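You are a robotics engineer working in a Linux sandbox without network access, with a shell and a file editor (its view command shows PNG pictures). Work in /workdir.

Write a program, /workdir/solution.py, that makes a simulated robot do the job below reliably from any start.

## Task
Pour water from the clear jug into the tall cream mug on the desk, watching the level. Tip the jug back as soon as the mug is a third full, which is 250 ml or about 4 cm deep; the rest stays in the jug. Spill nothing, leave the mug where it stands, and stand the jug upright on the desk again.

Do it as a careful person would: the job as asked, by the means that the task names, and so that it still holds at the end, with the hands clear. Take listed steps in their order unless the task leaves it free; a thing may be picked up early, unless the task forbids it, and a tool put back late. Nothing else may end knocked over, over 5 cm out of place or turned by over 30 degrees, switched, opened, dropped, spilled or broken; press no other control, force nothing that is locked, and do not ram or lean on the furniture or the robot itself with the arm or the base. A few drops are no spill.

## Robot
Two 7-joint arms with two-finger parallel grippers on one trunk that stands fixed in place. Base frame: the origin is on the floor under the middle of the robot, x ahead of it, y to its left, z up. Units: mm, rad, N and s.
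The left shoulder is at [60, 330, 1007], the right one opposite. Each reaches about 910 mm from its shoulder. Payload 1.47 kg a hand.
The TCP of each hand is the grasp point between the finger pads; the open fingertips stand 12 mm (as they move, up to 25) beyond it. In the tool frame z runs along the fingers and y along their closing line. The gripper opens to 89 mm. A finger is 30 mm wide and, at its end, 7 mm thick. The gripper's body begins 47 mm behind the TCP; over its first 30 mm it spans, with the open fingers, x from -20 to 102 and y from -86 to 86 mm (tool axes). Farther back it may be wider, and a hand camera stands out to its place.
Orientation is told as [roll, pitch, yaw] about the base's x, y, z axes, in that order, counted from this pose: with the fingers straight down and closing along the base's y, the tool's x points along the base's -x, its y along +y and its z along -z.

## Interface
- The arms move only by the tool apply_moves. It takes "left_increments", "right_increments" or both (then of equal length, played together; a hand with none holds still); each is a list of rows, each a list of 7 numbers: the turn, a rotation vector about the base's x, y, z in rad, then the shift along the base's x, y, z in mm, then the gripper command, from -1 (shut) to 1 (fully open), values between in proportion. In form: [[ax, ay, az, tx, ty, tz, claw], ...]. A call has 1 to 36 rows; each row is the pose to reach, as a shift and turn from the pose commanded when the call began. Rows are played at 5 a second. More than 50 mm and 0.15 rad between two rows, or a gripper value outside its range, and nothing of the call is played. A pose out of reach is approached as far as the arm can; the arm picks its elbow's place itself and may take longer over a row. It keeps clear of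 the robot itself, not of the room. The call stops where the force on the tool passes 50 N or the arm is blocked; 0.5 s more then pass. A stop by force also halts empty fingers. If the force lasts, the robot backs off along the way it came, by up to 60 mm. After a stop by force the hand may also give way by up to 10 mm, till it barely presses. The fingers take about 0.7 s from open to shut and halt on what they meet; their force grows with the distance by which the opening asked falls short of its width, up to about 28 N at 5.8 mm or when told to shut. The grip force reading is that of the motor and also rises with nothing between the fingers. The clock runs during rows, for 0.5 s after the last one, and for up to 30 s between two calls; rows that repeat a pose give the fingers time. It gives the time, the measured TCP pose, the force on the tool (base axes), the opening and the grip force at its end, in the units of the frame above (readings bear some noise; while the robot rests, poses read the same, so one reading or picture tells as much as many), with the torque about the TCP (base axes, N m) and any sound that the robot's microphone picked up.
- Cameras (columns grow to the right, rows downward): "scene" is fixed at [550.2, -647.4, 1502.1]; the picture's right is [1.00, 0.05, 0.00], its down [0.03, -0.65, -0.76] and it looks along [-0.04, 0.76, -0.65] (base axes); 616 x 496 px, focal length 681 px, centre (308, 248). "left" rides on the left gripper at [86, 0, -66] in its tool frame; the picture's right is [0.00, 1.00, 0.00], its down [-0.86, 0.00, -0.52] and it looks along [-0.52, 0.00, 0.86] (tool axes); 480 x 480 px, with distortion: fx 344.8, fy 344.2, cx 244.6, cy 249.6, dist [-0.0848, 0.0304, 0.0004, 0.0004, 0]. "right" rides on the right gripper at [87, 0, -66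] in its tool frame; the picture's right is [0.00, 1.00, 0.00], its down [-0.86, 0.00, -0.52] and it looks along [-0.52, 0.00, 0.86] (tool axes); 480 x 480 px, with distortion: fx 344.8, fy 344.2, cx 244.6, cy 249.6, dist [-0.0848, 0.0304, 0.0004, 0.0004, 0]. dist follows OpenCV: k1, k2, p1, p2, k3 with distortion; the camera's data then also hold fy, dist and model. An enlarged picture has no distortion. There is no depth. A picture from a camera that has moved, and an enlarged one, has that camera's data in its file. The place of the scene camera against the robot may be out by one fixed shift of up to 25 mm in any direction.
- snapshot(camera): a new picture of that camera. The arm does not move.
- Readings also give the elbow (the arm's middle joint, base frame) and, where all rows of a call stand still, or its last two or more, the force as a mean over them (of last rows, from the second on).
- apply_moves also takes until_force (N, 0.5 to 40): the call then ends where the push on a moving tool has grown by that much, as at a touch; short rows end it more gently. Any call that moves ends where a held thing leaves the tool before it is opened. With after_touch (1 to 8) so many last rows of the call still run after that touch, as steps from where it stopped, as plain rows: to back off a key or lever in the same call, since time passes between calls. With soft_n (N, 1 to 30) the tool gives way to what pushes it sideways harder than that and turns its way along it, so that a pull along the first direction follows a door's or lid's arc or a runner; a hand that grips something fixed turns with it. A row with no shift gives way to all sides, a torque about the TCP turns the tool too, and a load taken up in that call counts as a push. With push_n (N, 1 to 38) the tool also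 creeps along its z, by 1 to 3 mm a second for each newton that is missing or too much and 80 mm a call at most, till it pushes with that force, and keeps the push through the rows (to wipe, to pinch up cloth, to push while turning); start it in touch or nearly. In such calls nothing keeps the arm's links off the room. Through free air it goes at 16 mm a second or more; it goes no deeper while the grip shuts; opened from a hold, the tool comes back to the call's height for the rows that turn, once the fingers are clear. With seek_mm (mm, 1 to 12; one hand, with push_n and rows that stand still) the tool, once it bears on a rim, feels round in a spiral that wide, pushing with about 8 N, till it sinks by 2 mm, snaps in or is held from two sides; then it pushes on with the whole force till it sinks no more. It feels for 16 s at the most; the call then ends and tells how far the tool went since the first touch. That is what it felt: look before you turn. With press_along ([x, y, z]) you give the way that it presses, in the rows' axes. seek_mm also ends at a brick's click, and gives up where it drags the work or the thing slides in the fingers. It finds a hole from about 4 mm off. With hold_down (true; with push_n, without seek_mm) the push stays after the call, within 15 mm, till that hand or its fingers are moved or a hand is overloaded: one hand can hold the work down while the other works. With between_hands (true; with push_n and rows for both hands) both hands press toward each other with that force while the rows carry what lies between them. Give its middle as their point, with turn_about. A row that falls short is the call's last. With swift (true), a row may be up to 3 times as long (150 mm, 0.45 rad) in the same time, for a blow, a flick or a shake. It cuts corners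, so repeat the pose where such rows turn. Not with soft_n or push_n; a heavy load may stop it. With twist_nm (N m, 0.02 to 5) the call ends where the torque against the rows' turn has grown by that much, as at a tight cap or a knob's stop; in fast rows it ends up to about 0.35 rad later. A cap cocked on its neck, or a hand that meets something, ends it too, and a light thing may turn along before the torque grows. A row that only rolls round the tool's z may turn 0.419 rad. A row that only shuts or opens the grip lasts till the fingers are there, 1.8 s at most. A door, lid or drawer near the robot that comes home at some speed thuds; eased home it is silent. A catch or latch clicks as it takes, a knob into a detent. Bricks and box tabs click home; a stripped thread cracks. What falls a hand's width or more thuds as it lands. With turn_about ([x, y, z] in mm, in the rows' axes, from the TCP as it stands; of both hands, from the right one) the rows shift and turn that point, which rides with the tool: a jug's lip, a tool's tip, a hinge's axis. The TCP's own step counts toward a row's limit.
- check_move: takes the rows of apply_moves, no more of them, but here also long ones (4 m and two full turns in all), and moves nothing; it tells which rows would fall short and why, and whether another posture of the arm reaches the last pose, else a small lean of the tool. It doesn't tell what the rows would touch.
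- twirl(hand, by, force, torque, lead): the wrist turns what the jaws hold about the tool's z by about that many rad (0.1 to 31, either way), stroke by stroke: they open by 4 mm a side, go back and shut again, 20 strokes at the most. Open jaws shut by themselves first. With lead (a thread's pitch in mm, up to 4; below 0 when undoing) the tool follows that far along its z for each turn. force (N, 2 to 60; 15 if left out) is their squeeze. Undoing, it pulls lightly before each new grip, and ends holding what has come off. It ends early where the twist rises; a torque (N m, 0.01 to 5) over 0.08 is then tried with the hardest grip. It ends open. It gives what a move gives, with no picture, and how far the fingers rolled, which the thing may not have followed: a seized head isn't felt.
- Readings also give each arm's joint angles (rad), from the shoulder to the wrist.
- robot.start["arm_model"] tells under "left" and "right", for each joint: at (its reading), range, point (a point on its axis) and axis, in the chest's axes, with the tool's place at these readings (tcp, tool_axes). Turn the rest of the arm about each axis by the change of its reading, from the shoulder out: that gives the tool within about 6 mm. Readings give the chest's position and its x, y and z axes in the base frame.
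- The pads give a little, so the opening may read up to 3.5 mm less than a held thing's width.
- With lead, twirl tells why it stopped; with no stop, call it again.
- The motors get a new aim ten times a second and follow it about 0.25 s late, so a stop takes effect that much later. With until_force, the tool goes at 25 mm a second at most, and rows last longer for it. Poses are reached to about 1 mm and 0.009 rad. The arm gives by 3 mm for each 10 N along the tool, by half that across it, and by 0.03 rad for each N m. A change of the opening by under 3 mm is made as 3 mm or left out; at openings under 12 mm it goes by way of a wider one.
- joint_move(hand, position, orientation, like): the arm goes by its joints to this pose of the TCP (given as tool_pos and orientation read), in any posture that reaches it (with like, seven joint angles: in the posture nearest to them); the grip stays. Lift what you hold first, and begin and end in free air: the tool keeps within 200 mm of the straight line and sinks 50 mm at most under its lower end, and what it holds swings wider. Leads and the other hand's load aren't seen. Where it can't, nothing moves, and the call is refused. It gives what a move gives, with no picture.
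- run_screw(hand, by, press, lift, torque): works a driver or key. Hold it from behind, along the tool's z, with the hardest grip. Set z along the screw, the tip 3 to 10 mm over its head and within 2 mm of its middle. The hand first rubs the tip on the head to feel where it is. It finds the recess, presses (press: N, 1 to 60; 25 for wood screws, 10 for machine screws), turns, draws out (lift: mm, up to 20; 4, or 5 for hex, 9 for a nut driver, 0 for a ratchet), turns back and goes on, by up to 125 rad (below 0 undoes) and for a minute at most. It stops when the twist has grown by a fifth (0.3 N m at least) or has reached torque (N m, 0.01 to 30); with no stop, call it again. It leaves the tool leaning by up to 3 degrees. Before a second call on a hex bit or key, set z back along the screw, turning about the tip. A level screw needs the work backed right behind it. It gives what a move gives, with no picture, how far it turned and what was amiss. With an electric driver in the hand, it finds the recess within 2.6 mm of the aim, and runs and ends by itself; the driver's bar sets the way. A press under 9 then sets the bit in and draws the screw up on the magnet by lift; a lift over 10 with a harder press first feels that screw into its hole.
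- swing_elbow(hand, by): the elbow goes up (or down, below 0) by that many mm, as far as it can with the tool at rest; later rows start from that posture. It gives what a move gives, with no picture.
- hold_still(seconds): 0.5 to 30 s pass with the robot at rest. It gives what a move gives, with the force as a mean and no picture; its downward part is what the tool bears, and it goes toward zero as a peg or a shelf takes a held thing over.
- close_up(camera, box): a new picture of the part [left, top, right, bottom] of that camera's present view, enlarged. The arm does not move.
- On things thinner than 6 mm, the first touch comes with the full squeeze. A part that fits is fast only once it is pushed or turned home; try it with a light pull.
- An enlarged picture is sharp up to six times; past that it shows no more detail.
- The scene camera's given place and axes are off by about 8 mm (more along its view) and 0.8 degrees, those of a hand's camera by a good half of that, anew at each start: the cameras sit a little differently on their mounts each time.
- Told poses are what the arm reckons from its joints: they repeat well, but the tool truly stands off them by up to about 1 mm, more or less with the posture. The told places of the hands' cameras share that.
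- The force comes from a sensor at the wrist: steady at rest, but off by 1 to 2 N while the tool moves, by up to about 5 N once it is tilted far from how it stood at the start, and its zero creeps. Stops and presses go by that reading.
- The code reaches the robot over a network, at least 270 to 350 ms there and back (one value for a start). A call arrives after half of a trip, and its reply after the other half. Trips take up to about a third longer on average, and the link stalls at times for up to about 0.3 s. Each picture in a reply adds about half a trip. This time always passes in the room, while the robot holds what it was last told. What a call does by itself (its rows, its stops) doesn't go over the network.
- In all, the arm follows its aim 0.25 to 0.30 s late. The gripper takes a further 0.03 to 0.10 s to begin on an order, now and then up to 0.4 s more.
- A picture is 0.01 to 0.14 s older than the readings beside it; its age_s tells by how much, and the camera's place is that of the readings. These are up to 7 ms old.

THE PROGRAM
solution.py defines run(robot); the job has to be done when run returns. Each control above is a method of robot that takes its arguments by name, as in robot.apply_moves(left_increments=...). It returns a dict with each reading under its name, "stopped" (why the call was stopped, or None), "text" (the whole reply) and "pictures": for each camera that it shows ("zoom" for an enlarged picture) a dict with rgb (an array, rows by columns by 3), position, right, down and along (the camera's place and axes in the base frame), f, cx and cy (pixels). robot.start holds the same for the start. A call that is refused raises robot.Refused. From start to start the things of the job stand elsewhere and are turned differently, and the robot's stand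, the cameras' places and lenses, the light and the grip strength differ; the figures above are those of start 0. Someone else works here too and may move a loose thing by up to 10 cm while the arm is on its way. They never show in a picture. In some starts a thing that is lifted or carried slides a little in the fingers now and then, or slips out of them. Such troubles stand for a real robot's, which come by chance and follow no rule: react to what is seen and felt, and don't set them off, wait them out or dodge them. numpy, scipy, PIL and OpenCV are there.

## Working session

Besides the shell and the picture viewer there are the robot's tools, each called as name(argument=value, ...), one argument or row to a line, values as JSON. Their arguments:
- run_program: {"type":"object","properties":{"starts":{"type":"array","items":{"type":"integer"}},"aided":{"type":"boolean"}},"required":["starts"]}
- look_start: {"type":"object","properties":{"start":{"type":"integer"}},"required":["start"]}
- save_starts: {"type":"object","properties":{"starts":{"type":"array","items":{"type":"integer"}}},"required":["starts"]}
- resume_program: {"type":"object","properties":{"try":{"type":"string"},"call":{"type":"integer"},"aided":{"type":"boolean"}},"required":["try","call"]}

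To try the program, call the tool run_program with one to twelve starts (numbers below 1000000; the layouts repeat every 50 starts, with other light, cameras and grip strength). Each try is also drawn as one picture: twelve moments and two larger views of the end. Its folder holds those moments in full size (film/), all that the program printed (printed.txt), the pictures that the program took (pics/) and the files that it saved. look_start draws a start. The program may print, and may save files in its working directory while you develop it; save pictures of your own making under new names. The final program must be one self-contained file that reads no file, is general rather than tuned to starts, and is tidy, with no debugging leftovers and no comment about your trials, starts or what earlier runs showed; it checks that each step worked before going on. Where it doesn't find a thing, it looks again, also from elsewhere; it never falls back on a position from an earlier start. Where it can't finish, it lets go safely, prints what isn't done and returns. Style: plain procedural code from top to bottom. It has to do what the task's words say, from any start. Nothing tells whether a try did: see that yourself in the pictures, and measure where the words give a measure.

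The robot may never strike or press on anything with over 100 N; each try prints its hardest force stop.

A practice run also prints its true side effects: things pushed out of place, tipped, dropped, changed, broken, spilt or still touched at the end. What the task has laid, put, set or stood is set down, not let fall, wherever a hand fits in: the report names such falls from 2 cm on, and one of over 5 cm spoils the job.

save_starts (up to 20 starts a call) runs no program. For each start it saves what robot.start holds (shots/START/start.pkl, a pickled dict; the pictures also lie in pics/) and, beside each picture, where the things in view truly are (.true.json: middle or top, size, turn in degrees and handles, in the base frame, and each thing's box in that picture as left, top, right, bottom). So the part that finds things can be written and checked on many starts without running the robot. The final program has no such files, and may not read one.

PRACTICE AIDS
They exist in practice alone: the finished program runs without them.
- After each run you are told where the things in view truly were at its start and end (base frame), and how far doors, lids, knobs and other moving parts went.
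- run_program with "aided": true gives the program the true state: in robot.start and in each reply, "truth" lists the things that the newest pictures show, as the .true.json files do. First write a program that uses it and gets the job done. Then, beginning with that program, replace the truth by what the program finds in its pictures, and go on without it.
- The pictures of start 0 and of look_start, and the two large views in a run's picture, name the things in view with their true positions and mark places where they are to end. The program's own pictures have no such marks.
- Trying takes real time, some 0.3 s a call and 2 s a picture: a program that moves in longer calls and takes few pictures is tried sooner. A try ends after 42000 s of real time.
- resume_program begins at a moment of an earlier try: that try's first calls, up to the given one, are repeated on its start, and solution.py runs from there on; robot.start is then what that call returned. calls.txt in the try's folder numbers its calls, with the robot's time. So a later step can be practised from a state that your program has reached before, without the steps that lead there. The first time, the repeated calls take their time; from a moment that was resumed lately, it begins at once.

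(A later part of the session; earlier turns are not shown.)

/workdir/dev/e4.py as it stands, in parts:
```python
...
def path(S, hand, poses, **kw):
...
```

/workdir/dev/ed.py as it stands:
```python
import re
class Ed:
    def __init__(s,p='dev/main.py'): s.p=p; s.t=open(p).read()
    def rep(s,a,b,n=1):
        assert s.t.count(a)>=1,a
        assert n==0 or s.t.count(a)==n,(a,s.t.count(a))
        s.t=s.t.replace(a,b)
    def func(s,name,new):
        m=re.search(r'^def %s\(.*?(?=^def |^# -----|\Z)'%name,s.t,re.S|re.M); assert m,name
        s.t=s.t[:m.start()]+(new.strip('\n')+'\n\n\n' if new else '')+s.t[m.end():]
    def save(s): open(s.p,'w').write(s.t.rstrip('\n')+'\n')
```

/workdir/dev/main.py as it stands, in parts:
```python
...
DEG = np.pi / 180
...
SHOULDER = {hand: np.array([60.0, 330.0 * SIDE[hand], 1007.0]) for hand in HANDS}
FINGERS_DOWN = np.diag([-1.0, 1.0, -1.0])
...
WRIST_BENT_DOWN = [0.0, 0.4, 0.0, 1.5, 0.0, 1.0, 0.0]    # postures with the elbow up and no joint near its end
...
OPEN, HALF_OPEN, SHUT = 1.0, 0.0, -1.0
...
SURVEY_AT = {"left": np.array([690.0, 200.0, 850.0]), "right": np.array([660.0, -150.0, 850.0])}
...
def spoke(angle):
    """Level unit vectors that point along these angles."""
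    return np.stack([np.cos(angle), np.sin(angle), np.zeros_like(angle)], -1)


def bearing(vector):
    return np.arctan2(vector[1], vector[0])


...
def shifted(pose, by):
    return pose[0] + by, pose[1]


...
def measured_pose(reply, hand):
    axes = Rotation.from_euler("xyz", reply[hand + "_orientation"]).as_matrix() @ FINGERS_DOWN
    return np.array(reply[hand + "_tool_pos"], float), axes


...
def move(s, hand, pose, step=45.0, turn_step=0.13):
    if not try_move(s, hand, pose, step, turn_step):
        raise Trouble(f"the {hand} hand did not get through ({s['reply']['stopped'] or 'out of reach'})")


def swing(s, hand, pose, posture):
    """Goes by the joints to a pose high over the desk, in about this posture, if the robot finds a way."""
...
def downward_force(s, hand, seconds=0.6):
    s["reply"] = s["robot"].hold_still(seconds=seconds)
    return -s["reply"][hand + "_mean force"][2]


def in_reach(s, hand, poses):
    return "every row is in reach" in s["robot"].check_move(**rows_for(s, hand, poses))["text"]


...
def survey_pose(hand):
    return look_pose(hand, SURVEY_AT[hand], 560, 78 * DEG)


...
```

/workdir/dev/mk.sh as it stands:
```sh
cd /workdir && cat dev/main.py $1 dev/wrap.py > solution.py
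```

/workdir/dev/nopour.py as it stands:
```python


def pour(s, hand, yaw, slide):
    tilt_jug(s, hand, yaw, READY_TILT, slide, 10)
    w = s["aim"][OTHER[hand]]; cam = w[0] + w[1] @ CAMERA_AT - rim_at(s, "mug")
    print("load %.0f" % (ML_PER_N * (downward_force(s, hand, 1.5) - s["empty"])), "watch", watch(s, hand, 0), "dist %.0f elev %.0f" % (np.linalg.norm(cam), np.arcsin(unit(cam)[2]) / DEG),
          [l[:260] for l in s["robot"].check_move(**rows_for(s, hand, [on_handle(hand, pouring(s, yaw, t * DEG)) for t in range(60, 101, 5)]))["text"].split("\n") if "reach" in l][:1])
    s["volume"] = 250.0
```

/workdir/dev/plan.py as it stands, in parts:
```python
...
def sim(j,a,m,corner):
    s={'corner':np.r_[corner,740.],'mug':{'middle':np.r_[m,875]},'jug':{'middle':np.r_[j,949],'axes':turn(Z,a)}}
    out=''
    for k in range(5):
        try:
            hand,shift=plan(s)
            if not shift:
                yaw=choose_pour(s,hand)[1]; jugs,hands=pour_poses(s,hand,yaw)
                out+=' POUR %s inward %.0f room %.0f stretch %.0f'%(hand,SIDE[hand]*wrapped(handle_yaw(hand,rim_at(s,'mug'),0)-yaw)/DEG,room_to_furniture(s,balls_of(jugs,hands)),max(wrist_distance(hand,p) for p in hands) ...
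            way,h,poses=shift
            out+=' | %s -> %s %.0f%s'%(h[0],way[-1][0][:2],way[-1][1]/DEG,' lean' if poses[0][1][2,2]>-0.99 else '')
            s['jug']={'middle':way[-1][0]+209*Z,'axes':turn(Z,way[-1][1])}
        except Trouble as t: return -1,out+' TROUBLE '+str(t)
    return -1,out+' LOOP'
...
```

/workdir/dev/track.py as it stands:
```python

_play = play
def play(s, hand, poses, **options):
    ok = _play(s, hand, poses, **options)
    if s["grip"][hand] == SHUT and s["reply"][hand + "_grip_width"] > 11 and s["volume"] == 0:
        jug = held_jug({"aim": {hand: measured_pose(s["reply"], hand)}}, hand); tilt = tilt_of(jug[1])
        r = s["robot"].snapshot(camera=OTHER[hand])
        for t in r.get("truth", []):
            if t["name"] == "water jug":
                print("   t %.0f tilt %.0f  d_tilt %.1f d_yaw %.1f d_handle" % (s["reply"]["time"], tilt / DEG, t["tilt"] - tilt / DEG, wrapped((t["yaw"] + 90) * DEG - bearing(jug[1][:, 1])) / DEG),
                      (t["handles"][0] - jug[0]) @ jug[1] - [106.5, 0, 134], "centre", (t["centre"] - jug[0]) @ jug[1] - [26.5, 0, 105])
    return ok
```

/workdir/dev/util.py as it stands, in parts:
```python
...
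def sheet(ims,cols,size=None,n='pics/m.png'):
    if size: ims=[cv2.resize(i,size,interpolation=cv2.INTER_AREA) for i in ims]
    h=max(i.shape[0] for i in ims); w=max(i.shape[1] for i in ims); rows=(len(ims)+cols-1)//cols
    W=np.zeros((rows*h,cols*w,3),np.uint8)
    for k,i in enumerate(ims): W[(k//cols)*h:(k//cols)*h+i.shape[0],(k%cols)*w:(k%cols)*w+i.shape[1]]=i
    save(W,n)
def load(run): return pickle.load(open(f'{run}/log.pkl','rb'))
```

run_program(
  starts=[0],
  aided=true,
)

```text
start 0: the program ran to its end; ended at 294 s after 285 calls; force stops 0; side effects: none; picture: runs/020_start0/film.png
truly, at the start (base frame, mm): water jug middle [693.0, -190.0, 845.0], turned 74.0 degrees; mug middle [691.0, -10.0, 808.0], turned 167.0 degrees
truly, at the end (base frame, mm): water jug middle [693.0, -190.0, 845.0], turned 74.0 degrees; mug middle [691.0, -10.0, 808.0], turned 167.0 degrees
l 565 -330 -10 d 498 612 True [-0.1 -0. ] [ 0.7  0.6  0.2  1.8  0.2 -0.7 -0.2] ......... [0. 0.]
l 565 -200 -35 d 395 568 True [-0.  0.] [ 0.9  0.4  0.3  2.   1.  -1.2 -0.6] XXXXXXXXX [0. 0.]
l 565 -200 -10 d 399 516 True [-0.  0.] [ 0.5  0.3  0.2  2.2  0.1 -0.9 -0.1] ......... [0. 0.]
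l 565 -200 15 d 471 559 True [-0.  0.] [ 0.2  0.6  0.2  1.7 -1.  -0.8  0.6] ......... [0. 0.]
l 565 -70 -35 d 310 485 True [-0.1 -0. ] [ 0.8  0.2  0.2  2.4  1.1 -1.2 -0.5] ......... [0. 0.]
l 565 -70 -10 d 313 432 True [-0.1 -0. ] [ 0.4  0.1  0.1  2.5  0.  -1.   0. ] ......... [0. 0.]
l 565 -70 15 d 389 480 True [-0.  0.] [ 0.1  0.4  0.1  2.1 -1.  -1.   0.6] ......... [0. 0.]
l 565 -70 50 d 437 602 True [-0.1 -0. ] [-0.6  1.7  1.8  1.5 -0.5  0.7 -1.1] .....X... [0. 0.]
l 565 60 15 d 320 418 True [-0.  0.] [-0.1  0.2 -0.1  2.3 -1.  -1.2  0.6] .....X... [0. 0.]
l 565 60 50 d 369 540 True [-0. -0.] [-0.1  1.  -0.   1.  -1.6 -1.5  1.3] ......... [0. 0.]
l 565 250 50 d 314 488 True [-0.1 -0. ] [-0.4  0.7 -0.1  1.4 -1.6 -1.6  1. ] ......... [0. 0.]
l 700 -200 -10 d 497 612 True [-0.1 -0. ] [ 0.6  0.6  0.1  1.8  0.1 -0.7 -0.1] ......... [0. 0.]
l 700 -70 -35 d 417 589 True [-0. -0.] [ 0.7  0.5  0.2  1.9  1.1 -1.1 -0.6] X........ [0. 0.]
l 700 -70 -10 d 422 538 True [-0.1 -0. ] [ 0.4  0.4  0.   2.1  0.1 -0.9 -0. ] ......... [0. 0.]
l 700 -70 15 d 492 580 True [-0. -0.] [-0.   0.7  0.2  1.6 -1.  -0.8  0.7] ......... [0. 0.]
l 700 60 -35 d 359 532 True [-0.1 -0. ] [ 0.6  0.3  0.1  2.2  1.1 -1.1 -0.5] ......... [0.4 2.8]
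l 700 60 -10 d 362 480 True [0.4 3.1] [-0.8  0.9  1.5  2.3  0.4 -1.1 -1.1] X....X... [0. 0.]
l 700 60 15 d 435 525 True [-0.1 -0. ] [-0.1  0.5 -0.   1.9 -1.  -1.   0.7] ......... [0. 0.]
l 700 250 -35 d 311 486 True [-0. -0.] [ 0.4  0.2  0.   2.4  1.1 -1.2 -0.5] ......... [0. 0.]
l 700 250 -10 d 313 433 True [-0.  0.] [ 0.1  0.1 -0.1  2.5 -0.  -1.   0.1] ......... [-0. -0.]
l 700 250 15 d 389 481 True [-0.1 -0. ] [-0.2  0.4 -0.2  2.1 -1.  -1.1  0.7] ......... [0. 0.]
l 700 250 50 d 437 602 True [-0.  0.] [-1.2  1.6  1.8  1.5 -0.4  0.7 -1.1] .....XX.. [0. 0.]
```

```bash
cd /workdir && cat > /tmp/e.py <<'E'
import sys; sys.path.insert(0,'dev')
from ed import Ed
e=Ed()
e.rep('''WRIST_BENT_DOWN = [0.0, 0.4, 0.0, 1.5, 0.0, 1.0, 0.0]    # postures with the elbow up and no joint near its end
WRIST_BENT_UP = [0.6, 0.5, 0.0, 2.0, 0.0, -0.9, 0.0]
''','''PARKED_JOINTS = [0.25, -0.35, 0.0, 1.8, 0.0, 0.93, 0.0]
''')
e.func('swing','')
e.func('park','''
def level_pose(hand):
    """Fingers level in the plane of the parked arm. By way of this pose the wrist stays far from its ends."""
    ahead = spoke(bearing(SURVEY_AT[hand] - SHOULDER[hand]))
    return SHOULDER[hand] + 610 * ahead + 90 * Z, np.column_stack([Z, np.cross(ahead, Z), ahead])


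def swing_to_park(s, hand):
    """Goes by the joints to the survey pose with the elbow up, if the robot finds a way."""
    place, axes = survey_pose(hand)
    angles = Rotation.from_matrix(axes @ FINGERS_DOWN).as_euler("xyz")
    try:
        s["reply"] = s["robot"].joint_move(hand=hand, position=place.tolist(), orientation=angles.tolist(), like=PARKED_JOINTS)
    except s["robot"].Refused:
        return
    s["aim"][hand] = measured_pose(s["reply"], hand) if s["reply"]["stopped"] else (place, axes)


def park(s, hand):
    swing_to_park(s, hand)
    s["grip"][hand] = OPEN
    move(s, hand, survey_pose(hand))
''')
e.rep('swing(s, hand, survey_pose(hand), WRIST_BENT_DOWN)','swing_to_park(s, hand)')
e.rep('import warnings\n','')
e.rep('''def pour_poses(s, hand, yaw):''','''def handle_in_reach(s, hand, poses):
    return in_reach(s, hand, poses if s["lifted"] else [level_pose(hand)] + poses)


def pour_poses(s, hand, yaw):''')
e.rep('options[:6] if in_reach(s, hand, hands)), None)','options[:6] if handle_in_reach(s, hand, hands)), None)')
e.rep('''            and in_reach(s, hand, hands))''','''            and handle_in_reach(s, hand, hands))''')
e.rep('-35 * DEG < inward < 50 * DEG','-35 * DEG < inward < 40 * DEG')
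e.rep('''    s["grip"][hand] = HALF_OPEN
    move(s, hand, above)
    move(s, hand, shifted(beside, 130 * Z))''','''    s["grip"][hand] = HALF_OPEN
    move(s, hand, level_pose(hand))
    move(s, hand, above)
    move(s, hand, shifted(beside, 130 * Z))''')
e.rep('lean = 5 * DEG * np.clip','lean = 4 * DEG * np.clip')
e.rep('''                    print("   pinch load %.1f w %.1f" % (downward_force(s, hand) - empty, s["reply"][hand + "_grip_width"]))
''','')
e.save()
E
python3 /tmp/e.py; sed -i "s/s={'corner'/s={'lifted':False,'corner'/" dev/plan.py; python3 dev/plan.py | grep -c POUR;  sh dev/mk.sh "dev/nopour.py dev/track.py"; sed -i 's/if s\["grip"\]\[hand\] == SHUT and/if s["lifted"] and s["grip"][hand] == SHUT and/' dev/track.py; sh dev/mk.sh "dev/nopour.py dev/track.py"; python3 -c "import solution"
```

```text
30
```

run_program(
  starts=[9,13,21,27],
  aided=true,
)

```text
start 9: the program ran to its end; ended at 298 s after 165 calls; force stops 0; side effects: none; picture: runs/021_start9/film.png
truly, at the start (base frame, mm): water jug middle [628.0, -129.0, 845.0], turned -71.0 degrees; mug middle [857.0, 203.0, 808.0], turned -82.0 degrees
truly, at the end (base frame, mm): water jug middle [622.0, -95.0, 845.0], turned 49.0 degrees; mug middle [857.0, 203.0, 808.0], turned -82.0 degrees
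truly, parts that move: tablet power button slides from 0 (shut) to 1 (open) mm: -0 at the start, -0 to -0 on the way, -0 at the end; little desk lamp power button slides from 0 (shut) to 3 (open) mm: -0 at the start, -0 to -0 on the way, -0 at the end; audio interface gain knob turns from 0 (shut) to 270 (open) degrees: 0 at the start, 0 to 0 on the way, 0 at the end; far screen power button slides from 0 (shut) to 2 (open) mm: -0 at the start, -0 to -0 on the way, -0 at the end; audio interface phantom switch turns from 0 (shut) to 50 (open) degrees: -0 at the start, -0 to -0 on the way, -0 at the end
48 survey   jug err [ 0.9 -2.2] -0.8 mug err [ 0.9 -2. ] corner [528. 550.]
128 shift_jug   jug err [-2.3 14.7] -0.4 mug err [ 0.9 -2. ] by right to [ 608. -105.] 42
142 look_again   jug err [2.4 1. ] -0.4 mug err [ 0.7 -2. ]
173 take_handle True  jug err [ 1.7 -0.3] 0.6 mug err [ 0.7 -2. ] left
   t 187 tilt 48  d_tilt 0.1 d_yaw -2.6 d_handle [ 0.7  0.8 -0.4] centre [ 1.1  1.4 -1.2]
   t 197 tilt 48  d_tilt 1.0 d_yaw -0.8 d_handle [ 0.9  7.6 -0.8] centre [ 0.8  6.4 -0.9]
   t 204 tilt 54  d_tilt 1.1 d_yaw -1.2 d_handle [ 0.6  6.5 -1.6] centre [ 0.5  6.4 -1.9]
slide True [-9.2 -7.   2.4] 0.766519
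   t 209 tilt 54  d_tilt 0.9 d_yaw -1.2 d_handle [ 1.2  6.6 -0.7] centre [ 0.9  6.6 -0.7]
load 1415 watch (True, array([-10.2,  -7.1,   2. ]), None) dist 500 elev 58 ['left hand would fall short: row 8, 9 (row 8: the arm is stretched; short by 4.0 mm and 0.017 rad; another posture of the arm reaches the last pose)']
212 pour   jug tilt 55 mug err [ 0.8 -2.5]
275 put_back   jug err [ 8.1 -3.7] -7.4 mug err [ 0.8 -2.5]
298 look_again   jug err [1.5 1.6] 0.3 mug err [ 0.8 -2. ]
Done: the mug holds about 250 ml and the jug stands on the desk.

start 13: the program ran to its end; ended at 399 s after 232 calls; force stops 0; side effects: none; picture: runs/021_start13/film.png
truly, at the start (base frame, mm): water jug middle [630.0, -39.0, 845.0], turned -97.0 degrees; mug middle [822.0, 303.0, 808.0], turned -41.0 degrees
truly, at the end (base frame, mm): water jug middle [637.0, -13.0, 845.0], turned 48.0 degrees; mug middle [822.0, 303.0, 808.0], turned -41.0 degrees
truly, parts that move: little desk lamp power button slides from 0 (shut) to 3 (open) mm: -0 at the start, -0 to -0 on the way, -0 at the end; tablet power button slides from 0 (shut) to 1 (open) mm: -0 at the start, -0 to -0 on the way, -0 at the end; audio interface phantom switch turns from 0 (shut) to 50 (open) degrees: -0 at the start, -0 to -0 on the way, -0 at the end; audio interface gain knob turns from 0 (shut) to 270 (open) degrees: 0 at the start, 0 to 0 on the way, 0 at the end; far screen power button slides from 0 (shut) to 2 (open) mm: -0 at the start, -0 to -0 on the way, -0 at the end
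48 survey   jug err [-0.4 -1. ] -0.8 mug err [ 2.1 -1.1] corner [536. 606.]
130 shift_jug   jug err [8.3 5.1] -0.8 mug err [ 2.1 -1.1] by right to [616. -24.] -53
143 look_again   jug err [ 1.2 -0.5] 0.1 mug err [ 2.4 -0.9]
223 shift_jug   jug err [-2.3 14.7] -0.5 mug err [ 2.4 -0.9] by right to [616. -24.] 48
236 look_again   jug err [1.4 3.5] -0.9 mug err [ 2.2 -1.1]
267 take_handle True  jug err [1.8 2.2] 0.1 mug err [ 2.2 -1.1] left
   t 282 tilt 48  d_tilt 0.1 d_yaw -2.3 d_handle [ 0.7 -0.3 -1.4] centre [ 0.2  0.6 -1.2]
   t 292 tilt 48  d_tilt 1.0 d_yaw 0.4 d_handle [ 1.   4.6 -0.9] centre [ 1.3  2.  -1.5]
   t 300 tilt 54  d_tilt 0.9 d_yaw 1.1 d_handle [ 1.4  4.3 -0.8] centre [ 0.8  2.1 -0.4]
slide True [-2.7  1.9 -1.1] 0.84422904
   t 304 tilt 54  d_tilt 0.9 d_yaw 1.1 d_handle [ 1.1  4.4 -1.2] centre [ 1.   1.7 -1.4]
load 1336 watch (True, array([-2.1,  1.9, -0.8]), None) dist 502 elev 58 ['every row is in reach']
307 pour   jug tilt 55 mug err [3.8 1.7]
376 put_back   jug err [ 0.4 -2.5] -0.9 mug err [3.8 1.7]
399 look_again   jug err [2.  3.3] -0.3 mug err [ 2.1 -1.3]
Done: the mug holds about 250 ml and the jug stands on the desk.

start 21: the program ran to its end; ended at 281 s after 167 calls; force stops 0; side effects: none; picture: runs/021_start21/film.png
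truly, at the start (base frame, mm): water jug middle [559.0, -186.0, 845.0], turned -42.0 degrees; mug middle [775.0, 336.0, 808.0], turned 165.0 degrees
truly, at the end (base frame, mm): water jug middle [580.0, -147.0, 845.0], turned 50.0 degrees; mug middle [775.0, 336.0, 808.0], turned 165.0 degrees; far screen middle [962.0, 167.0, 1136.0], turned -74.0 degrees
truly, parts that move: little desk lamp power button slides from 0 (shut) to 3 (open) mm: -0 at the start, -0 to -0 on the way, -0 at the end; tablet power button slides from 0 (shut) to 1 (open) mm: -0 at the start, -0 to -0 on the way, -0 at the end; audio interface monitor knob turns from 0 (shut) to 270 (open) degrees: 135 at the start, 135 to 135 on the way, 135 at the end; far screen power button slides from 0 (shut) to 2 (open) mm: -0 at the start, -0 to -0 on the way, -0 at the end; audio interface gain knob turns from 0 (shut) to 270 (open) degrees: 0 at the start, 0 to 0 on the way, 0 at the end; audio interface phantom switch turns from 0 (shut) to 50 (open) degrees: -0 at the start, -0 to -0 on the way, -0 at the end
45 survey   jug err [ 1.2 -2.3] 0.3 mug err [-0.5 -0.2] corner [490. 594.]
118 shift_jug   jug err [-3.8 12.9] -0.9 mug err [-0.5 -0.2] by right to [ 570. -161.] 36
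130 look_again   jug err [1.  1.1] -0.3 mug err [-0.4 -0.3]
160 take_handle True  jug err [1.  1.1] -0.3 mug err [-0.4 -0.3] left
   t 175 tilt 48  d_tilt 0.9 d_yaw -4.7 d_handle [ 1.5  9.  -0.5] centre [ 1.1 12.  -1.7]
   t 182 tilt 48  d_tilt 1.7 d_yaw 0.2 d_handle [ 1.4 15.9 -0.5] centre [ 1.7 13.1 -2.3]
   t 187 tilt 48  d_tilt 1.8 d_yaw -0.1 d_handle [ 1.3 15.4  0. ] centre [ 1.8 12.8 -2. ]
   t 194 tilt 54  d_tilt 1.7 d_yaw 0.0 d_handle [ 0.8 16.  -0.4] centre [ 1.5 14.  -1.5]
slide True [-14.7 -15.2  -0.5] 0.7650277
   t 198 tilt 54  d_tilt 1.9 d_yaw 0.1 d_handle [ 1.  15.2 -0.7] centre [ 1.8 13.  -2.1]
load 1232 watch (True, array([-16.5, -16.4,  -1.1]), None) dist 549 elev 58 ['every row is in reach']
201 pour   jug tilt 56 mug err [-2.6  0.2]
261 put_back   jug err [11.9 -5.6] -13.3 mug err [-2.6  0.2]
281 look_again   jug err [0.9 1.6] -0.0 mug err [-0.7 -0.3]
Done: the mug holds about 250 ml and the jug stands on the desk.

start 27: the program ran to its end; ended at 401 s after 236 calls; force stops 0; side effects: none; picture: runs/021_start27/film.png
truly, at the start (base frame, mm): water jug middle [701.0, -12.0, 845.0], turned -94.0 degrees; mug middle [787.0, 385.0, 808.0], turned 15.0 degrees
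truly, at the end (base frame, mm): water jug middle [636.0, 22.0, 845.0], turned 47.0 degrees; mug middle [787.0, 385.0, 808.0], turned 15.0 degrees
truly, parts that move: little desk lamp power button slides from 0 (shut) to 3 (open) mm: -0 at the start, -0 to -0 on the way, -0 at the end; tablet power button slides from 0 (shut) to 1 (open) mm: -0 at the start, -0 to -0 on the way, -0 at the end; audio interface gain knob turns from 0 (shut) to 270 (open) degrees: 0 at the start, 0 to 0 on the way, 0 at the end; audio interface phantom switch turns from 0 (shut) to 50 (open) degrees: -0 at the start, -0 to -0 on the way, -0 at the end; far screen power button slides from 0 (shut) to 2 (open) mm: -0 at the start, -0 to -0 on the way, -0 at the end
48 survey   jug err [-0.3 -3.2] -0.1 mug err [ 0.8 -0.2] corner [532. 658.]
132 shift_jug   jug err [0.9 6.8] 3.9 mug err [ 0.8 -0.2] by left lean to [612.   3.] -49
146 look_again   jug err [ 0.7 -1.2] -0.3 mug err [ 0.9 -0.1]
229 shift_jug   jug err [-3.9  1.4] 2.4 mug err [ 0.9 -0.1] by right lean to [612.   3.] 49
244 look_again   jug err [0.7 1.4] -0.2 mug err [1. 0.]
274 take_handle True  jug err [-0.3  0.4] -0.2 mug err [1. 0.] left
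   t 289 tilt 48  d_tilt 0.2 d_yaw -3.0 d_handle [ 1.9  0.5 -0.3] centre [ 1.5  1.1 -0.3]
   t 295 tilt 48  d_tilt 0.2 d_yaw -2.3 d_handle [ 1.4  0.3 -0.9] centre [ 0.9  1.6 -0.7]
   t 300 tilt 48  d_tilt -0.2 d_yaw -3.3 d_handle [ 1.5 -0.1 -0.9] centre [ 1.1  0.6 -0.5]
   t 307 tilt 54  d_tilt -0.1 d_yaw -3.2 d_handle [ 1.4 -0.1 -1. ] centre [ 0.8  1.4 -0.4]
slide True [-10.9  -5.4   4.5] 0.8739482
   t 312 tilt 54  d_tilt -0.1 d_yaw -3.3 d_handle [ 2.1  0.6 -0.8] centre [1.2 1.3 0.1]
load 1320 watch (True, array([-8.7, -2.9,  2. ]), None) dist 499 elev 58 ['every row is in reach']
315 pour   jug tilt 54 mug err [-0.3 -1.7]
379 put_back   jug err [-1.3  0.4] -0.2 mug err [-0.3 -1.7]
401 look_again   jug err [0.6 2.3] -0.5 mug err [ 1.1 -0.6]
Done: the mug holds about 250 ml and the jug stands on the desk.
```

```bash
cd /workdir && cp dev/main.py dev/main_v3.py && sh dev/mk.sh "" && python3 -c "import solution"
```

```text
(no output)
```

run_program(
  starts=[0,2,9,21],
  aided=true,
)

```text
start 0: the program ran to its end; ended at 323 s after 240 calls; force stops 0; side effects: none; picture: runs/022_start0/film.png
truly, at the start (base frame, mm): water jug middle [693.0, -190.0, 845.0], turned 74.0 degrees; mug middle [691.0, -10.0, 808.0], turned 167.0 degrees
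truly, at the end (base frame, mm): water jug middle [686.0, -265.0, 845.0], turned -53.0 degrees; mug middle [691.0, -10.0, 808.0], turned 167.0 degrees
truly, parts that move: tablet power button slides from 0 (shut) to 1 (open) mm: -0 at the start, -0 to -0 on the way, -0 at the end; audio interface gain knob turns from 0 (shut) to 270 (open) degrees: 0 at the start, 0 to 0 on the way, 0 at the end; audio interface phantom switch turns from 0 (shut) to 50 (open) degrees: -0 at the start, -0 to -0 on the way, -0 at the end; audio interface monitor knob turns from 0 (shut) to 270 (open) degrees: 135 at the start, 135 to 135 on the way, 135 at the end; near screen power button slides from 0 (shut) to 2 (open) mm: -0 at the start, -0 to -0 on the way, -0 at the end
44 survey   jug err [-0.8  2.4] 0.3 mug err [-0.9 -0.1] corner [534. 602.]
132 shift_jug   jug err [ -5.1 -11.2] 0.3 mug err [-0.9 -0.1] by right to [ 664. -253.] -53
146 look_again   jug err [-1.2 -1.9] 0.9 mug err [-3.3 -0. ]
184 take_handle True  jug err [-0.8 -1.7] -0.1 mug err [-3.3 -0. ] right
slide True [-5.3 -3.6 -1.1] 0.87039864
gauge 1235 load 1351
pour 57.1 t 215.3 weighed -8 seen None vol -8 gain 0 slide [-3.9 -4.2 -1.4] 0.91
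pour 60.1 t 218.0 weighed 22 seen None vol 22 gain 31 slide [-5.3 -3.9  0.2] 0.90
pour 62.3 t 220.7 weighed 33 seen None vol 33 gain 10 slide [-5.1 -3.7 -0.3] 0.88
pour 65.3 t 224.2 weighed -29 seen None vol -29 gain 0 slide [-6.5 -2.9  1. ] 0.91
pour 68.4 t 226.9 weighed -8 seen None vol -8 gain 20 slide [-6.8 -2.4  0.3] 0.87
pour 71.3 t 229.6 weighed -8 seen None vol -8 gain 0 slide [-4.9 -1.9  0.1] 0.85
pour 74.3 t 232.2 weighed -8 seen 38 vol 15 gain 23 slide [-3.4 -3.  -1.4] 0.83
pour 76.8 t 234.9 weighed 73 seen 82 vol 89 gain 74 slide [-3.7 -2.3  0.6] 0.80
pour 77.9 t 237.6 weighed 145 seen 146 vol 153 gain 64 slide [-3.3 -2.   0.4] 0.79
pour 78.8 t 240.2 weighed 196 seen 156 vol 180 gain 27 slide [-2.8 -0.8  1.2] 0.77
pour 81.9 t 242.9 weighed 145 seen 209 vol 169 gain 0 slide [-5.6 -1.   2.7] 0.75
pour 84.6 t 245.8 weighed 308 seen 290 vol 311 gain 142 slide [-3.7 -1.9  1.1] 0.72
after weighed 309 seen 313.8542090702986
253 pour   jug tilt 55 mug err [-0.9  0.3]
304 put_back   jug err [-2.2  0.1] 0.9 mug err [-0.9  0.3]
323 look_again   jug err [-1.1 -1.4] 0.2 mug err [-3.2  0.1]
Done: the mug holds about 314 ml and the jug stands on the desk.

start 2: the program ran to its end; ended at 384 s after 247 calls; force stops 0; side effects: none; picture: runs/022_start2/film.png
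truly, at the start (base frame, mm): water jug middle [632.0, -227.0, 845.0], turned 83.0 degrees; mug middle [557.0, 84.0, 808.0], turned -87.0 degrees
truly, at the end (base frame, mm): water jug middle [571.0, -277.0, 845.0], turned 45.0 degrees; mug middle [557.0, 84.0, 808.0], turned -87.0 degrees; far screen middle [962.0, 167.0, 1136.0], turned -74.0 degrees
truly, parts that move: tablet power button slides from 0 (shut) to 1 (open) mm: -0 at the start, -0 to -0 on the way, -0 at the end; audio interface gain knob turns from 0 (shut) to 270 (open) degrees: 0 at the start, 0 to 0 on the way, 0 at the end; audio interface phantom switch turns from 0 (shut) to 50 (open) degrees: -0 at the start, -0 to -0 on the way, -0 at the end; audio interface monitor knob turns from 0 (shut) to 270 (open) degrees: 135 at the start, 135 to 135 on the way, 135 at the end; little desk lamp power button slides from 0 (shut) to 3 (open) mm: -0 at the start, -0 to -0 on the way, -0 at the end; far screen power button slides from 0 (shut) to 2 (open) mm: -0 at the start, -0 to -0 on the way, -0 at the end
auge 1439 load 1337
pour 57.1 t 197.8 weighed -8 seen None vol -8 gain 0 slide [-9.9  1.9  6.5] 0.98
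pour 60.1 t 200.7 weighed -59 seen None vol -59 gain 0 slide [-8.8  2.1  4.8] 0.99
pour 63.2 t 203.4 weighed -18 seen None vol -18 gain 41 slide [-10.1   1.1   6.5] 0.98
pour 65.6 t 206.1 weighed 22 seen None vol 22 gain 41 slide [-10.2   1.5   6.1] 0.99
pour 68.1 t 208.9 weighed 2 seen None vol 2 gain 0 slide [-9.1  1.1  4.5] 0.98
pour 71.2 t 211.7 weighed -18 seen None vol -18 gain 0 slide [-9.4  1.8  4.7] 0.97
pour 74.2 t 214.3 weighed 12 seen None vol 12 gain 31 slide [-8.9  0.4  4.8] 0.94
pour 76.5 t 217.1 weighed 43 seen 88 vol 65 gain 53 slide [-8.5  0.5  5.1] 0.92
pour 77.9 t 219.8 weighed 73 seen 97 vol 97 gain 31 slide [-9.5  0.5  4.7] 0.92
pour 80.3 t 222.5 weighed 135 seen 141 vol 150 gain 53 slide [-10.    0.6   4.9] 0.91
pour 81.8 t 225.4 weighed 216 seen 211 vol 221 gain 72 slide [-9.8  1.3  3.2] 0.89
after weighed 199 seen 220.38149108852292
232 pour   jug tilt 53 mug err [-1.2 -1.3]
slide True [-8.6  5.2  1.9] 0.8777392
gauge 1433 load 1331
pour 56.0 t 253.3 weighed 220 seen 227 vol 224 gain 3 slide [-10.9   3.7   6.5] 0.95
pour 57.6 t 256.0 weighed 210 seen 223 vol 218 gain 0 slide [-8.7  2.3  5.7] 0.96
pour 59.8 t 258.8 weighed 210 seen 223 vol 221 gain 2 slide [-8.1  2.5  5.5] 0.98
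pour 61.6 t 261.5 weighed 210 seen 224 vol 223 gain 2 slide [-9.8  1.5  5.7] 0.97
pour 63.4 t 264.1 weighed 210 seen 226 vol 224 gain 2 slide [-10.4   1.5   7.1] 0.97
pour 65.1 t 267.0 weighed 210 seen 223 vol 223 gain 0 slide [-8.9  1.6  5.7] 0.97
pour 66.9 t 269.7 weighed 190 seen 223 vol 213 gain 0 slide [-9.4  2.   5.6] 0.97
pour 69.4 t 272.5 weighed 180 seen 224 vol 214 gain 1 slide [-9.6  1.3  6.4] 0.96
pour 71.9 t 275.2 weighed 190 seen 226 vol 225 gain 11 slide [-10.5   0.8   5.9] 0.95
pour 73.0 t 277.9 weighed 190 seen 225 vol 225 gain 0 slide [-9.   1.1  4.6] 0.95
pour 74.8 t 280.8 weighed 190 seen 223 vol 224 gain 0 slide [-10.3   0.9   5.6] 0.94
pour 76.5 t 283.5 weighed 190 seen 224 vol 224 gain 0 slide [-9.5  0.8  4.3] 0.94
pour 78.3 t 286.2 weighed 200 seen 224 vol 229 gain 5 slide [-8.9 -0.1  4.8] 0.93
pour 79.5 t 288.9 weighed 261 seen 222 vol 256 gain 27 slide [-9.4  0.1  5.7] 0.92
after weighed 210 seen 225.1449337938134
296 pour   jug tilt 53 mug err [-1.4 -1.3]
360 put_back   jug err [0.9 0.9] 1.1 mug err [-1.4 -1.3]
384 look_again   jug err [0.8 1.9] 0.8 mug err [-1.  -1.1]
Done: the mug holds about 225 ml and the jug stands on the desk.

start 9: the program ran to its end; ended at 340 s after 189 calls; force stops 0; side effects: none; picture: runs/022_start9/film.png
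truly, at the start (base frame, mm): water jug middle [628.0, -129.0, 845.0], turned -71.0 degrees; mug middle [857.0, 203.0, 808.0], turned -82.0 degrees
truly, at the end (base frame, mm): water jug middle [616.0, -89.0, 845.0], turned 55.0 degrees; mug middle [857.0, 203.0, 808.0], turned -82.0 degrees
truly, parts that move: tablet power button slides from 0 (shut) to 1 (open) mm: -0 at the start, -0 to -0 on the way, -0 at the end; little desk lamp power button slides from 0 (shut) to 3 (open) mm: -0 at the start, -0 to -0 on the way, -0 at the end; audio interface monitor knob turns from 0 (shut) to 270 (open) degrees: 135 at the start, 135 to 135 on the way, 135 at the end; audio interface gain knob turns from 0 (shut) to 270 (open) degrees: 0 at the start, 0 to 0 on the way, 0 at the end; far screen power button slides from 0 (shut) to 2 (open) mm: -0 at the start, -0 to -0 on the way, -0 at the end; audio interface phantom switch turns from 0 (shut) to 50 (open) degrees: -0 at the start, -0 to -0 on the way, -0 at the end
49 survey   jug err [ 0.8 -1.9] -0.7 mug err [ 0.9 -1.9] corner [528. 550.]
132 shift_jug   jug err [-3.3 11.7] -0.4 mug err [ 0.9 -1.9] by right to [ 608. -105.] 42
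147 look_again   jug err [1.9 1.5] -0.1 mug err [ 0.6 -1.9]
178 take_handle True  jug err [1.2 1.2] 0.9 mug err [ 0.6 -1.9] left
slide True [-15.7 -10.4   1.6] 0.76565343
gauge 1266 load 1411
pour 57.1 t 216.0 weighed 22 seen None vol 22 gain 22 slide [-13.7 -10.    2. ] 0.78
pour 59.5 t 219.2 weighed 12 seen None vol 12 gain 0 slide [-13.5 -10.    2.6] 0.76
pour 62.5 t 222.1 weighed -18 seen None vol -18 gain 0 slide [-13.9 -10.7   2.6] 0.74
pour 65.6 t 225.2 weighed 22 seen None vol 22 gain 41 slide [-13.9 -11.4   1.8] 0.71
pour 68.1 t 228.2 weighed -59 seen None vol -59 gain 0 slide [-14.3 -11.8   3.2] 0.66
pour 71.2 t 231.9 weighed -69 seen None vol -69 gain 0 slide [-13.9 -10.8   2.8] 0.62
pour 74.2 t 234.8 weighed 2 seen None vol 2 gain 71 slide [-16.  -11.3   3. ] 0.57
pour 75.4 t 238.1 weighed 12 seen 64 vol 38 gain 36 slide [-14.3 -11.1   2.9] 0.55
pour 77.8 t 241.1 weighed 94 seen 133 vol 126 gain 88 slide [-13.9 -10.9   2.6] 0.52
pour 78.7 t 244.1 weighed 124 seen 165 vol 161 gain 35 slide [-15.3 -11.2   3. ] 0.49
pour 80.5 t 247.0 weighed 175 seen 185 vol 199 gain 38 slide None 0.44
pour 82.2 t 250.1 weighed 216 seen 219 vol 229 gain 31 slide None 0.39
after weighed 254 seen 258.8083375106657
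258 pour   jug tilt 55 mug err [ 0.5 -2.6]
317 put_back   jug err [12.4 -4.5] -13.1 mug err [ 0.5 -2.6]
340 look_again   jug err [1.2 1.5] 1.0 mug err [ 0.8 -1.7]
Done: the mug holds about 259 ml and the jug stands on the desk.

start 21: the program ran to its end; ended at 332 s after 196 calls; force stops 0; side effects: none; picture: runs/022_start21/film.png
truly, at the start (base frame, mm): water jug middle [559.0, -186.0, 845.0], turned -42.0 degrees; mug middle [775.0, 336.0, 808.0], turned 165.0 degrees
truly, at the end (base frame, mm): water jug middle [586.0, -146.0, 845.0], turned 36.0 degrees; mug middle [775.0, 336.0, 808.0], turned 165.0 degrees; far screen middle [962.0, 167.0, 1136.0], turned -74.0 degrees
truly, parts that move: little desk lamp power button slides from 0 (shut) to 3 (open) mm: -0 at the start, -0 to -0 on the way, -0 at the end; tablet power button slides from 0 (shut) to 1 (open) mm: -0 at the start, -0 to -0 on the way, -0 at the end; audio interface monitor knob turns from 0 (shut) to 270 (open) degrees: 135 at the start, 135 to 135 on the way, 135 at the end; far screen power button slides from 0 (shut) to 2 (open) mm: -0 at the start, -0 to -0 on the way, -0 at the end; audio interface gain knob turns from 0 (shut) to 270 (open) degrees: 0 at the start, 0 to 0 on the way, 0 at the end; audio interface phantom switch turns from 0 (shut) to 50 (open) degrees: -0 at the start, -0 to -0 on the way, -0 at the end
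45 survey   jug err [ 1.6 -2.3] 0.4 mug err [-0.2 -0.5] corner [490. 594.]
123 shift_jug   jug err [-4.6 10.6] 0.1 mug err [-0.2 -0.5] by right to [ 570. -161.] 36
137 look_again   jug err [1.9 0.8] -0.3 mug err [-0.2 -0.4]
167 take_handle True  jug err [ 1.2 -0.6] 0.7 mug err [-0.2 -0.4] left
slide True [-8.  -8.9  2.5] 0.6986384
gauge 1370 load 1218
pour 57.1 t 207.2 weighed -6 seen None vol -6 gain 0 slide [-5.8 -9.5  6.6] 0.71
pour 60.1 t 210.8 weighed -16 seen None vol -16 gain 0 slide [-5.8 -9.2  6.5] 0.69
pour 63.1 t 213.6 weighed -27 seen None vol -27 gain 0 slide [ -6.5 -10.1   7.5] 0.65
pour 66.2 t 216.6 weighed 4 seen None vol 4 gain 31 slide [ -5.4 -11.1   7.5] 0.61
pour 68.6 t 219.4 weighed -37 seen None vol -37 gain 0 slide [ -4.6 -10.8   7.9] 0.58
pour 71.7 t 222.3 weighed 4 seen None vol 4 gain 41 slide [ -5.2 -12.    7.8] 0.54
pour 73.7 t 225.1 weighed -27 seen None vol -27 gain 0 slide [ -4.2 -12.3   8. ] 0.51
pour 76.8 t 227.8 weighed -16 seen None vol -16 gain 10 slide [ -5.  -11.8   7.3] 0.48
pour 79.8 t 230.6 weighed 55 seen 102 vol 78 gain 95 slide None 0.40
pour 80.5 t 233.3 weighed 96 seen 147 vol 133 gain 55 slide None 0.41
pour 82.4 t 236.1 weighed 167 seen 188 vol 196 gain 63 slide [-7.3 -5.6 -1.4] 0.47
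pour 83.1 t 238.9 weighed 188 seen 200 vol 208 gain 12 slide [-7.3 -8.7  0.6] 0.47
pour 85.4 t 241.9 weighed 218 seen 241 vol 240 gain 31 slide [ -5.2 -10.9   1.3] 0.55
after weighed 244 seen 276.8670003259479
249 pour   jug tilt 52 mug err [-2.1  0.6]
311 put_back   jug err [11.9 -9.2] -0.3 mug err [-2.1  0.6]
332 look_again   jug err [2.5 0.6] 0.7 mug err [-0.4 -0.6]
Done: the mug holds about 277 ml and the jug stands on the desk.
```

```bash
cd /workdir && python3 - <<'E'
import sys; sys.path.insert(0,'dev')
from util import *
L=load('runs/022_start0')
r=[r for t,r in L if 'pour' in t and r.get('pictures')][-1]
print(r['truth']); print(r['text'][:600]); print({k:(v if k!='rgb' else v.shape) for k,v in r['pictures']['zoom'].items()})
r=[r for t,r in L if 'pour' in t and not r.get('pictures')][-3]; print(r['text'])
ims=[]
for run in ('022_start0','022_start9','022_start21'):
    P=[r['pictures']['zoom']['rgb'] for t,r in load('runs/'+run) if 'pour' in t and r.get('pictures')]
    ims+=P[-7:-5]+P[-3:]
sheet(ims,5,(380,380))
E
```

```text
[{'name': 'water jug', 'centre': [731.0, -168.0, 921.0], 'size': [175.0, 119.0, 210.0], 'yaw': -81.0, 'tilt': 55, 'foot_top_z': [789.0, 1054.0], 'handles': [[734.0, -191.0, 1004.0]]}, {'name': 'mug', 'centre': [691.0, -10.0, 808.0], 'size': [141.0, 101.0, 135.0], 'yaw': 167.0, 'tilt': 0, 'foot_top_z': [740.0, 875.0], 'handles': [[629.0, 5.0, 817.0]]}, {'name': 'tablet computer', 'centre': [857.0, -23.0, 841.0], 'size': [310.0, 111.0, 201.0], 'yaw': -89.0, 'tilt': 0, 'foot_top_z': [740.0, 941.0]}, {'name': 'interface lead', 'centre': [908.0, -253.0, 745.0], 'corners': [[903.0, -134.0, 745.0], [886.0, -365.0, 743.0], [924.0, -403.0, 744.0], [1003.0, -177.0, 761.0]], 'top_z': 770.0}, {'name': 'audio interface gain knob', 'centre': [961.0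, -240.0, 782.0], 'handles': [[958.0, -240.0, 782.0]], 'moves': 'turns', 'axis': [1.0, 0.0, 0.0], 'pivot': [970.0, -240.0, 782.0], 'now': 0.0, 'shut_open': [0.0, 270.0]}, {'name': 'audio interface phantom switch', 'centre': [956.0, -285.0, 780.0], 'handles': [[952.0, -285.0, 778.0]], 'moves': 'turns', 'axis': [0.0, 1.0, 0.0], 'pivot': [968.0, -285.0, 785.0], 'now': -0.0, 'shut_open': [0.0, 50.0]}, {'name': 'audio interface monitor knob', 'centre': [961.0, -360.0, 782.0], 'handles': [[958.0, -360.0, 782.0]], 'moves': 'turns', 'axis': [1.0, 0.0, 0.0], 'pivot': [970.0, -360.0, 782.0], 'now': 135.0, 'shut_open': [0.0, 270.0]}, {'name': 'near screen', 'centre': [1017.0, -385.0, 1136.0], 'size': [587.0, 160.0, 363.0], 'yaw': -103.0, 'tilt': 0, 'foot_top_z': [955.0, 1318.0]}, {'name': 'computer mouse', 'centre': [724.0, -490.0, 765.0], 'size': [74.0, 120.0, 44.0], 'yaw': -150.0, 'tilt': 0, 'foot_top_z': [743.0, 787.0]}, {'name': 'mouse mat', 'centre': [684.0, -475.0, 741.0], 'size': [230.0, 170.0, 3.0], 'yaw': -4.0, 'tilt': 0, 'foot_top_z': [740.0, 743.0]}, {'name': 'audio interface', 'centre': [1035.0, -300.0, 775.0], 'size': [200.0, 130.0, 70.0], 'yaw': -90.0, 'tilt': 0, 'foot_top_z': [740.0, 810.0]}]
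2.94 times; it has an f, cx and cy of its own
{'position': array([ 473.8,  110. , 1299.9]), 'right': array([-0.4688, -0.8833,  0.0025]), 'down': array([-0.7501,  0.3967, -0.5291]), 'along': array([ 0.4664, -0.2498, -0.8485]), 'f': 1013.5, 'cx': 198.3, 'cy': 324.3, 'age_s': 0.08, 'rgb': (480, 480, 3)}
time: 248.3
left_tool_pos: [491.2, 100.5, 1192.8]
left_orientation: [0.005, 1.099, 2.656]
left_ft_force: [-0.1, 0.1, -0.5]
left_moment: [-0.02, -0.06, -0.01]
left_grip_width: 88.8
left_finger_force: 0.1
left_joint angles: [0.428, -0.572, 0.072, 2.492, 0.152, 0.122, -0.115]
left_elbow: [-46.1, 374.0, 1281.9]
right_tool_pos: [728.7, -157.1, 1020.1]
right_orientation: [1.572, 0.405, -1.463]
right_ft_force: [-0.4, -1.0, -8.9]
right_moment: [0.13, 0.35, 0.17]
right_grip_width: 15.6
right_finger_force: 28.1
right_joint angles: [0.623, 0.675, -0.346, 2.012, 0.274, -1.052, -1.086]
right_elbow: [250.2, -215.0, 1204.9]
right joints allow a turn about the tool's z of: [6.283, -4.189]
chest position: [0.2, -0.1, 1007.0]
chest axes: [[1.0, 0.0, -0.0003], [0.0, 1.0, 0.0001], [0.0003, -0.0001, 1.0]]
```

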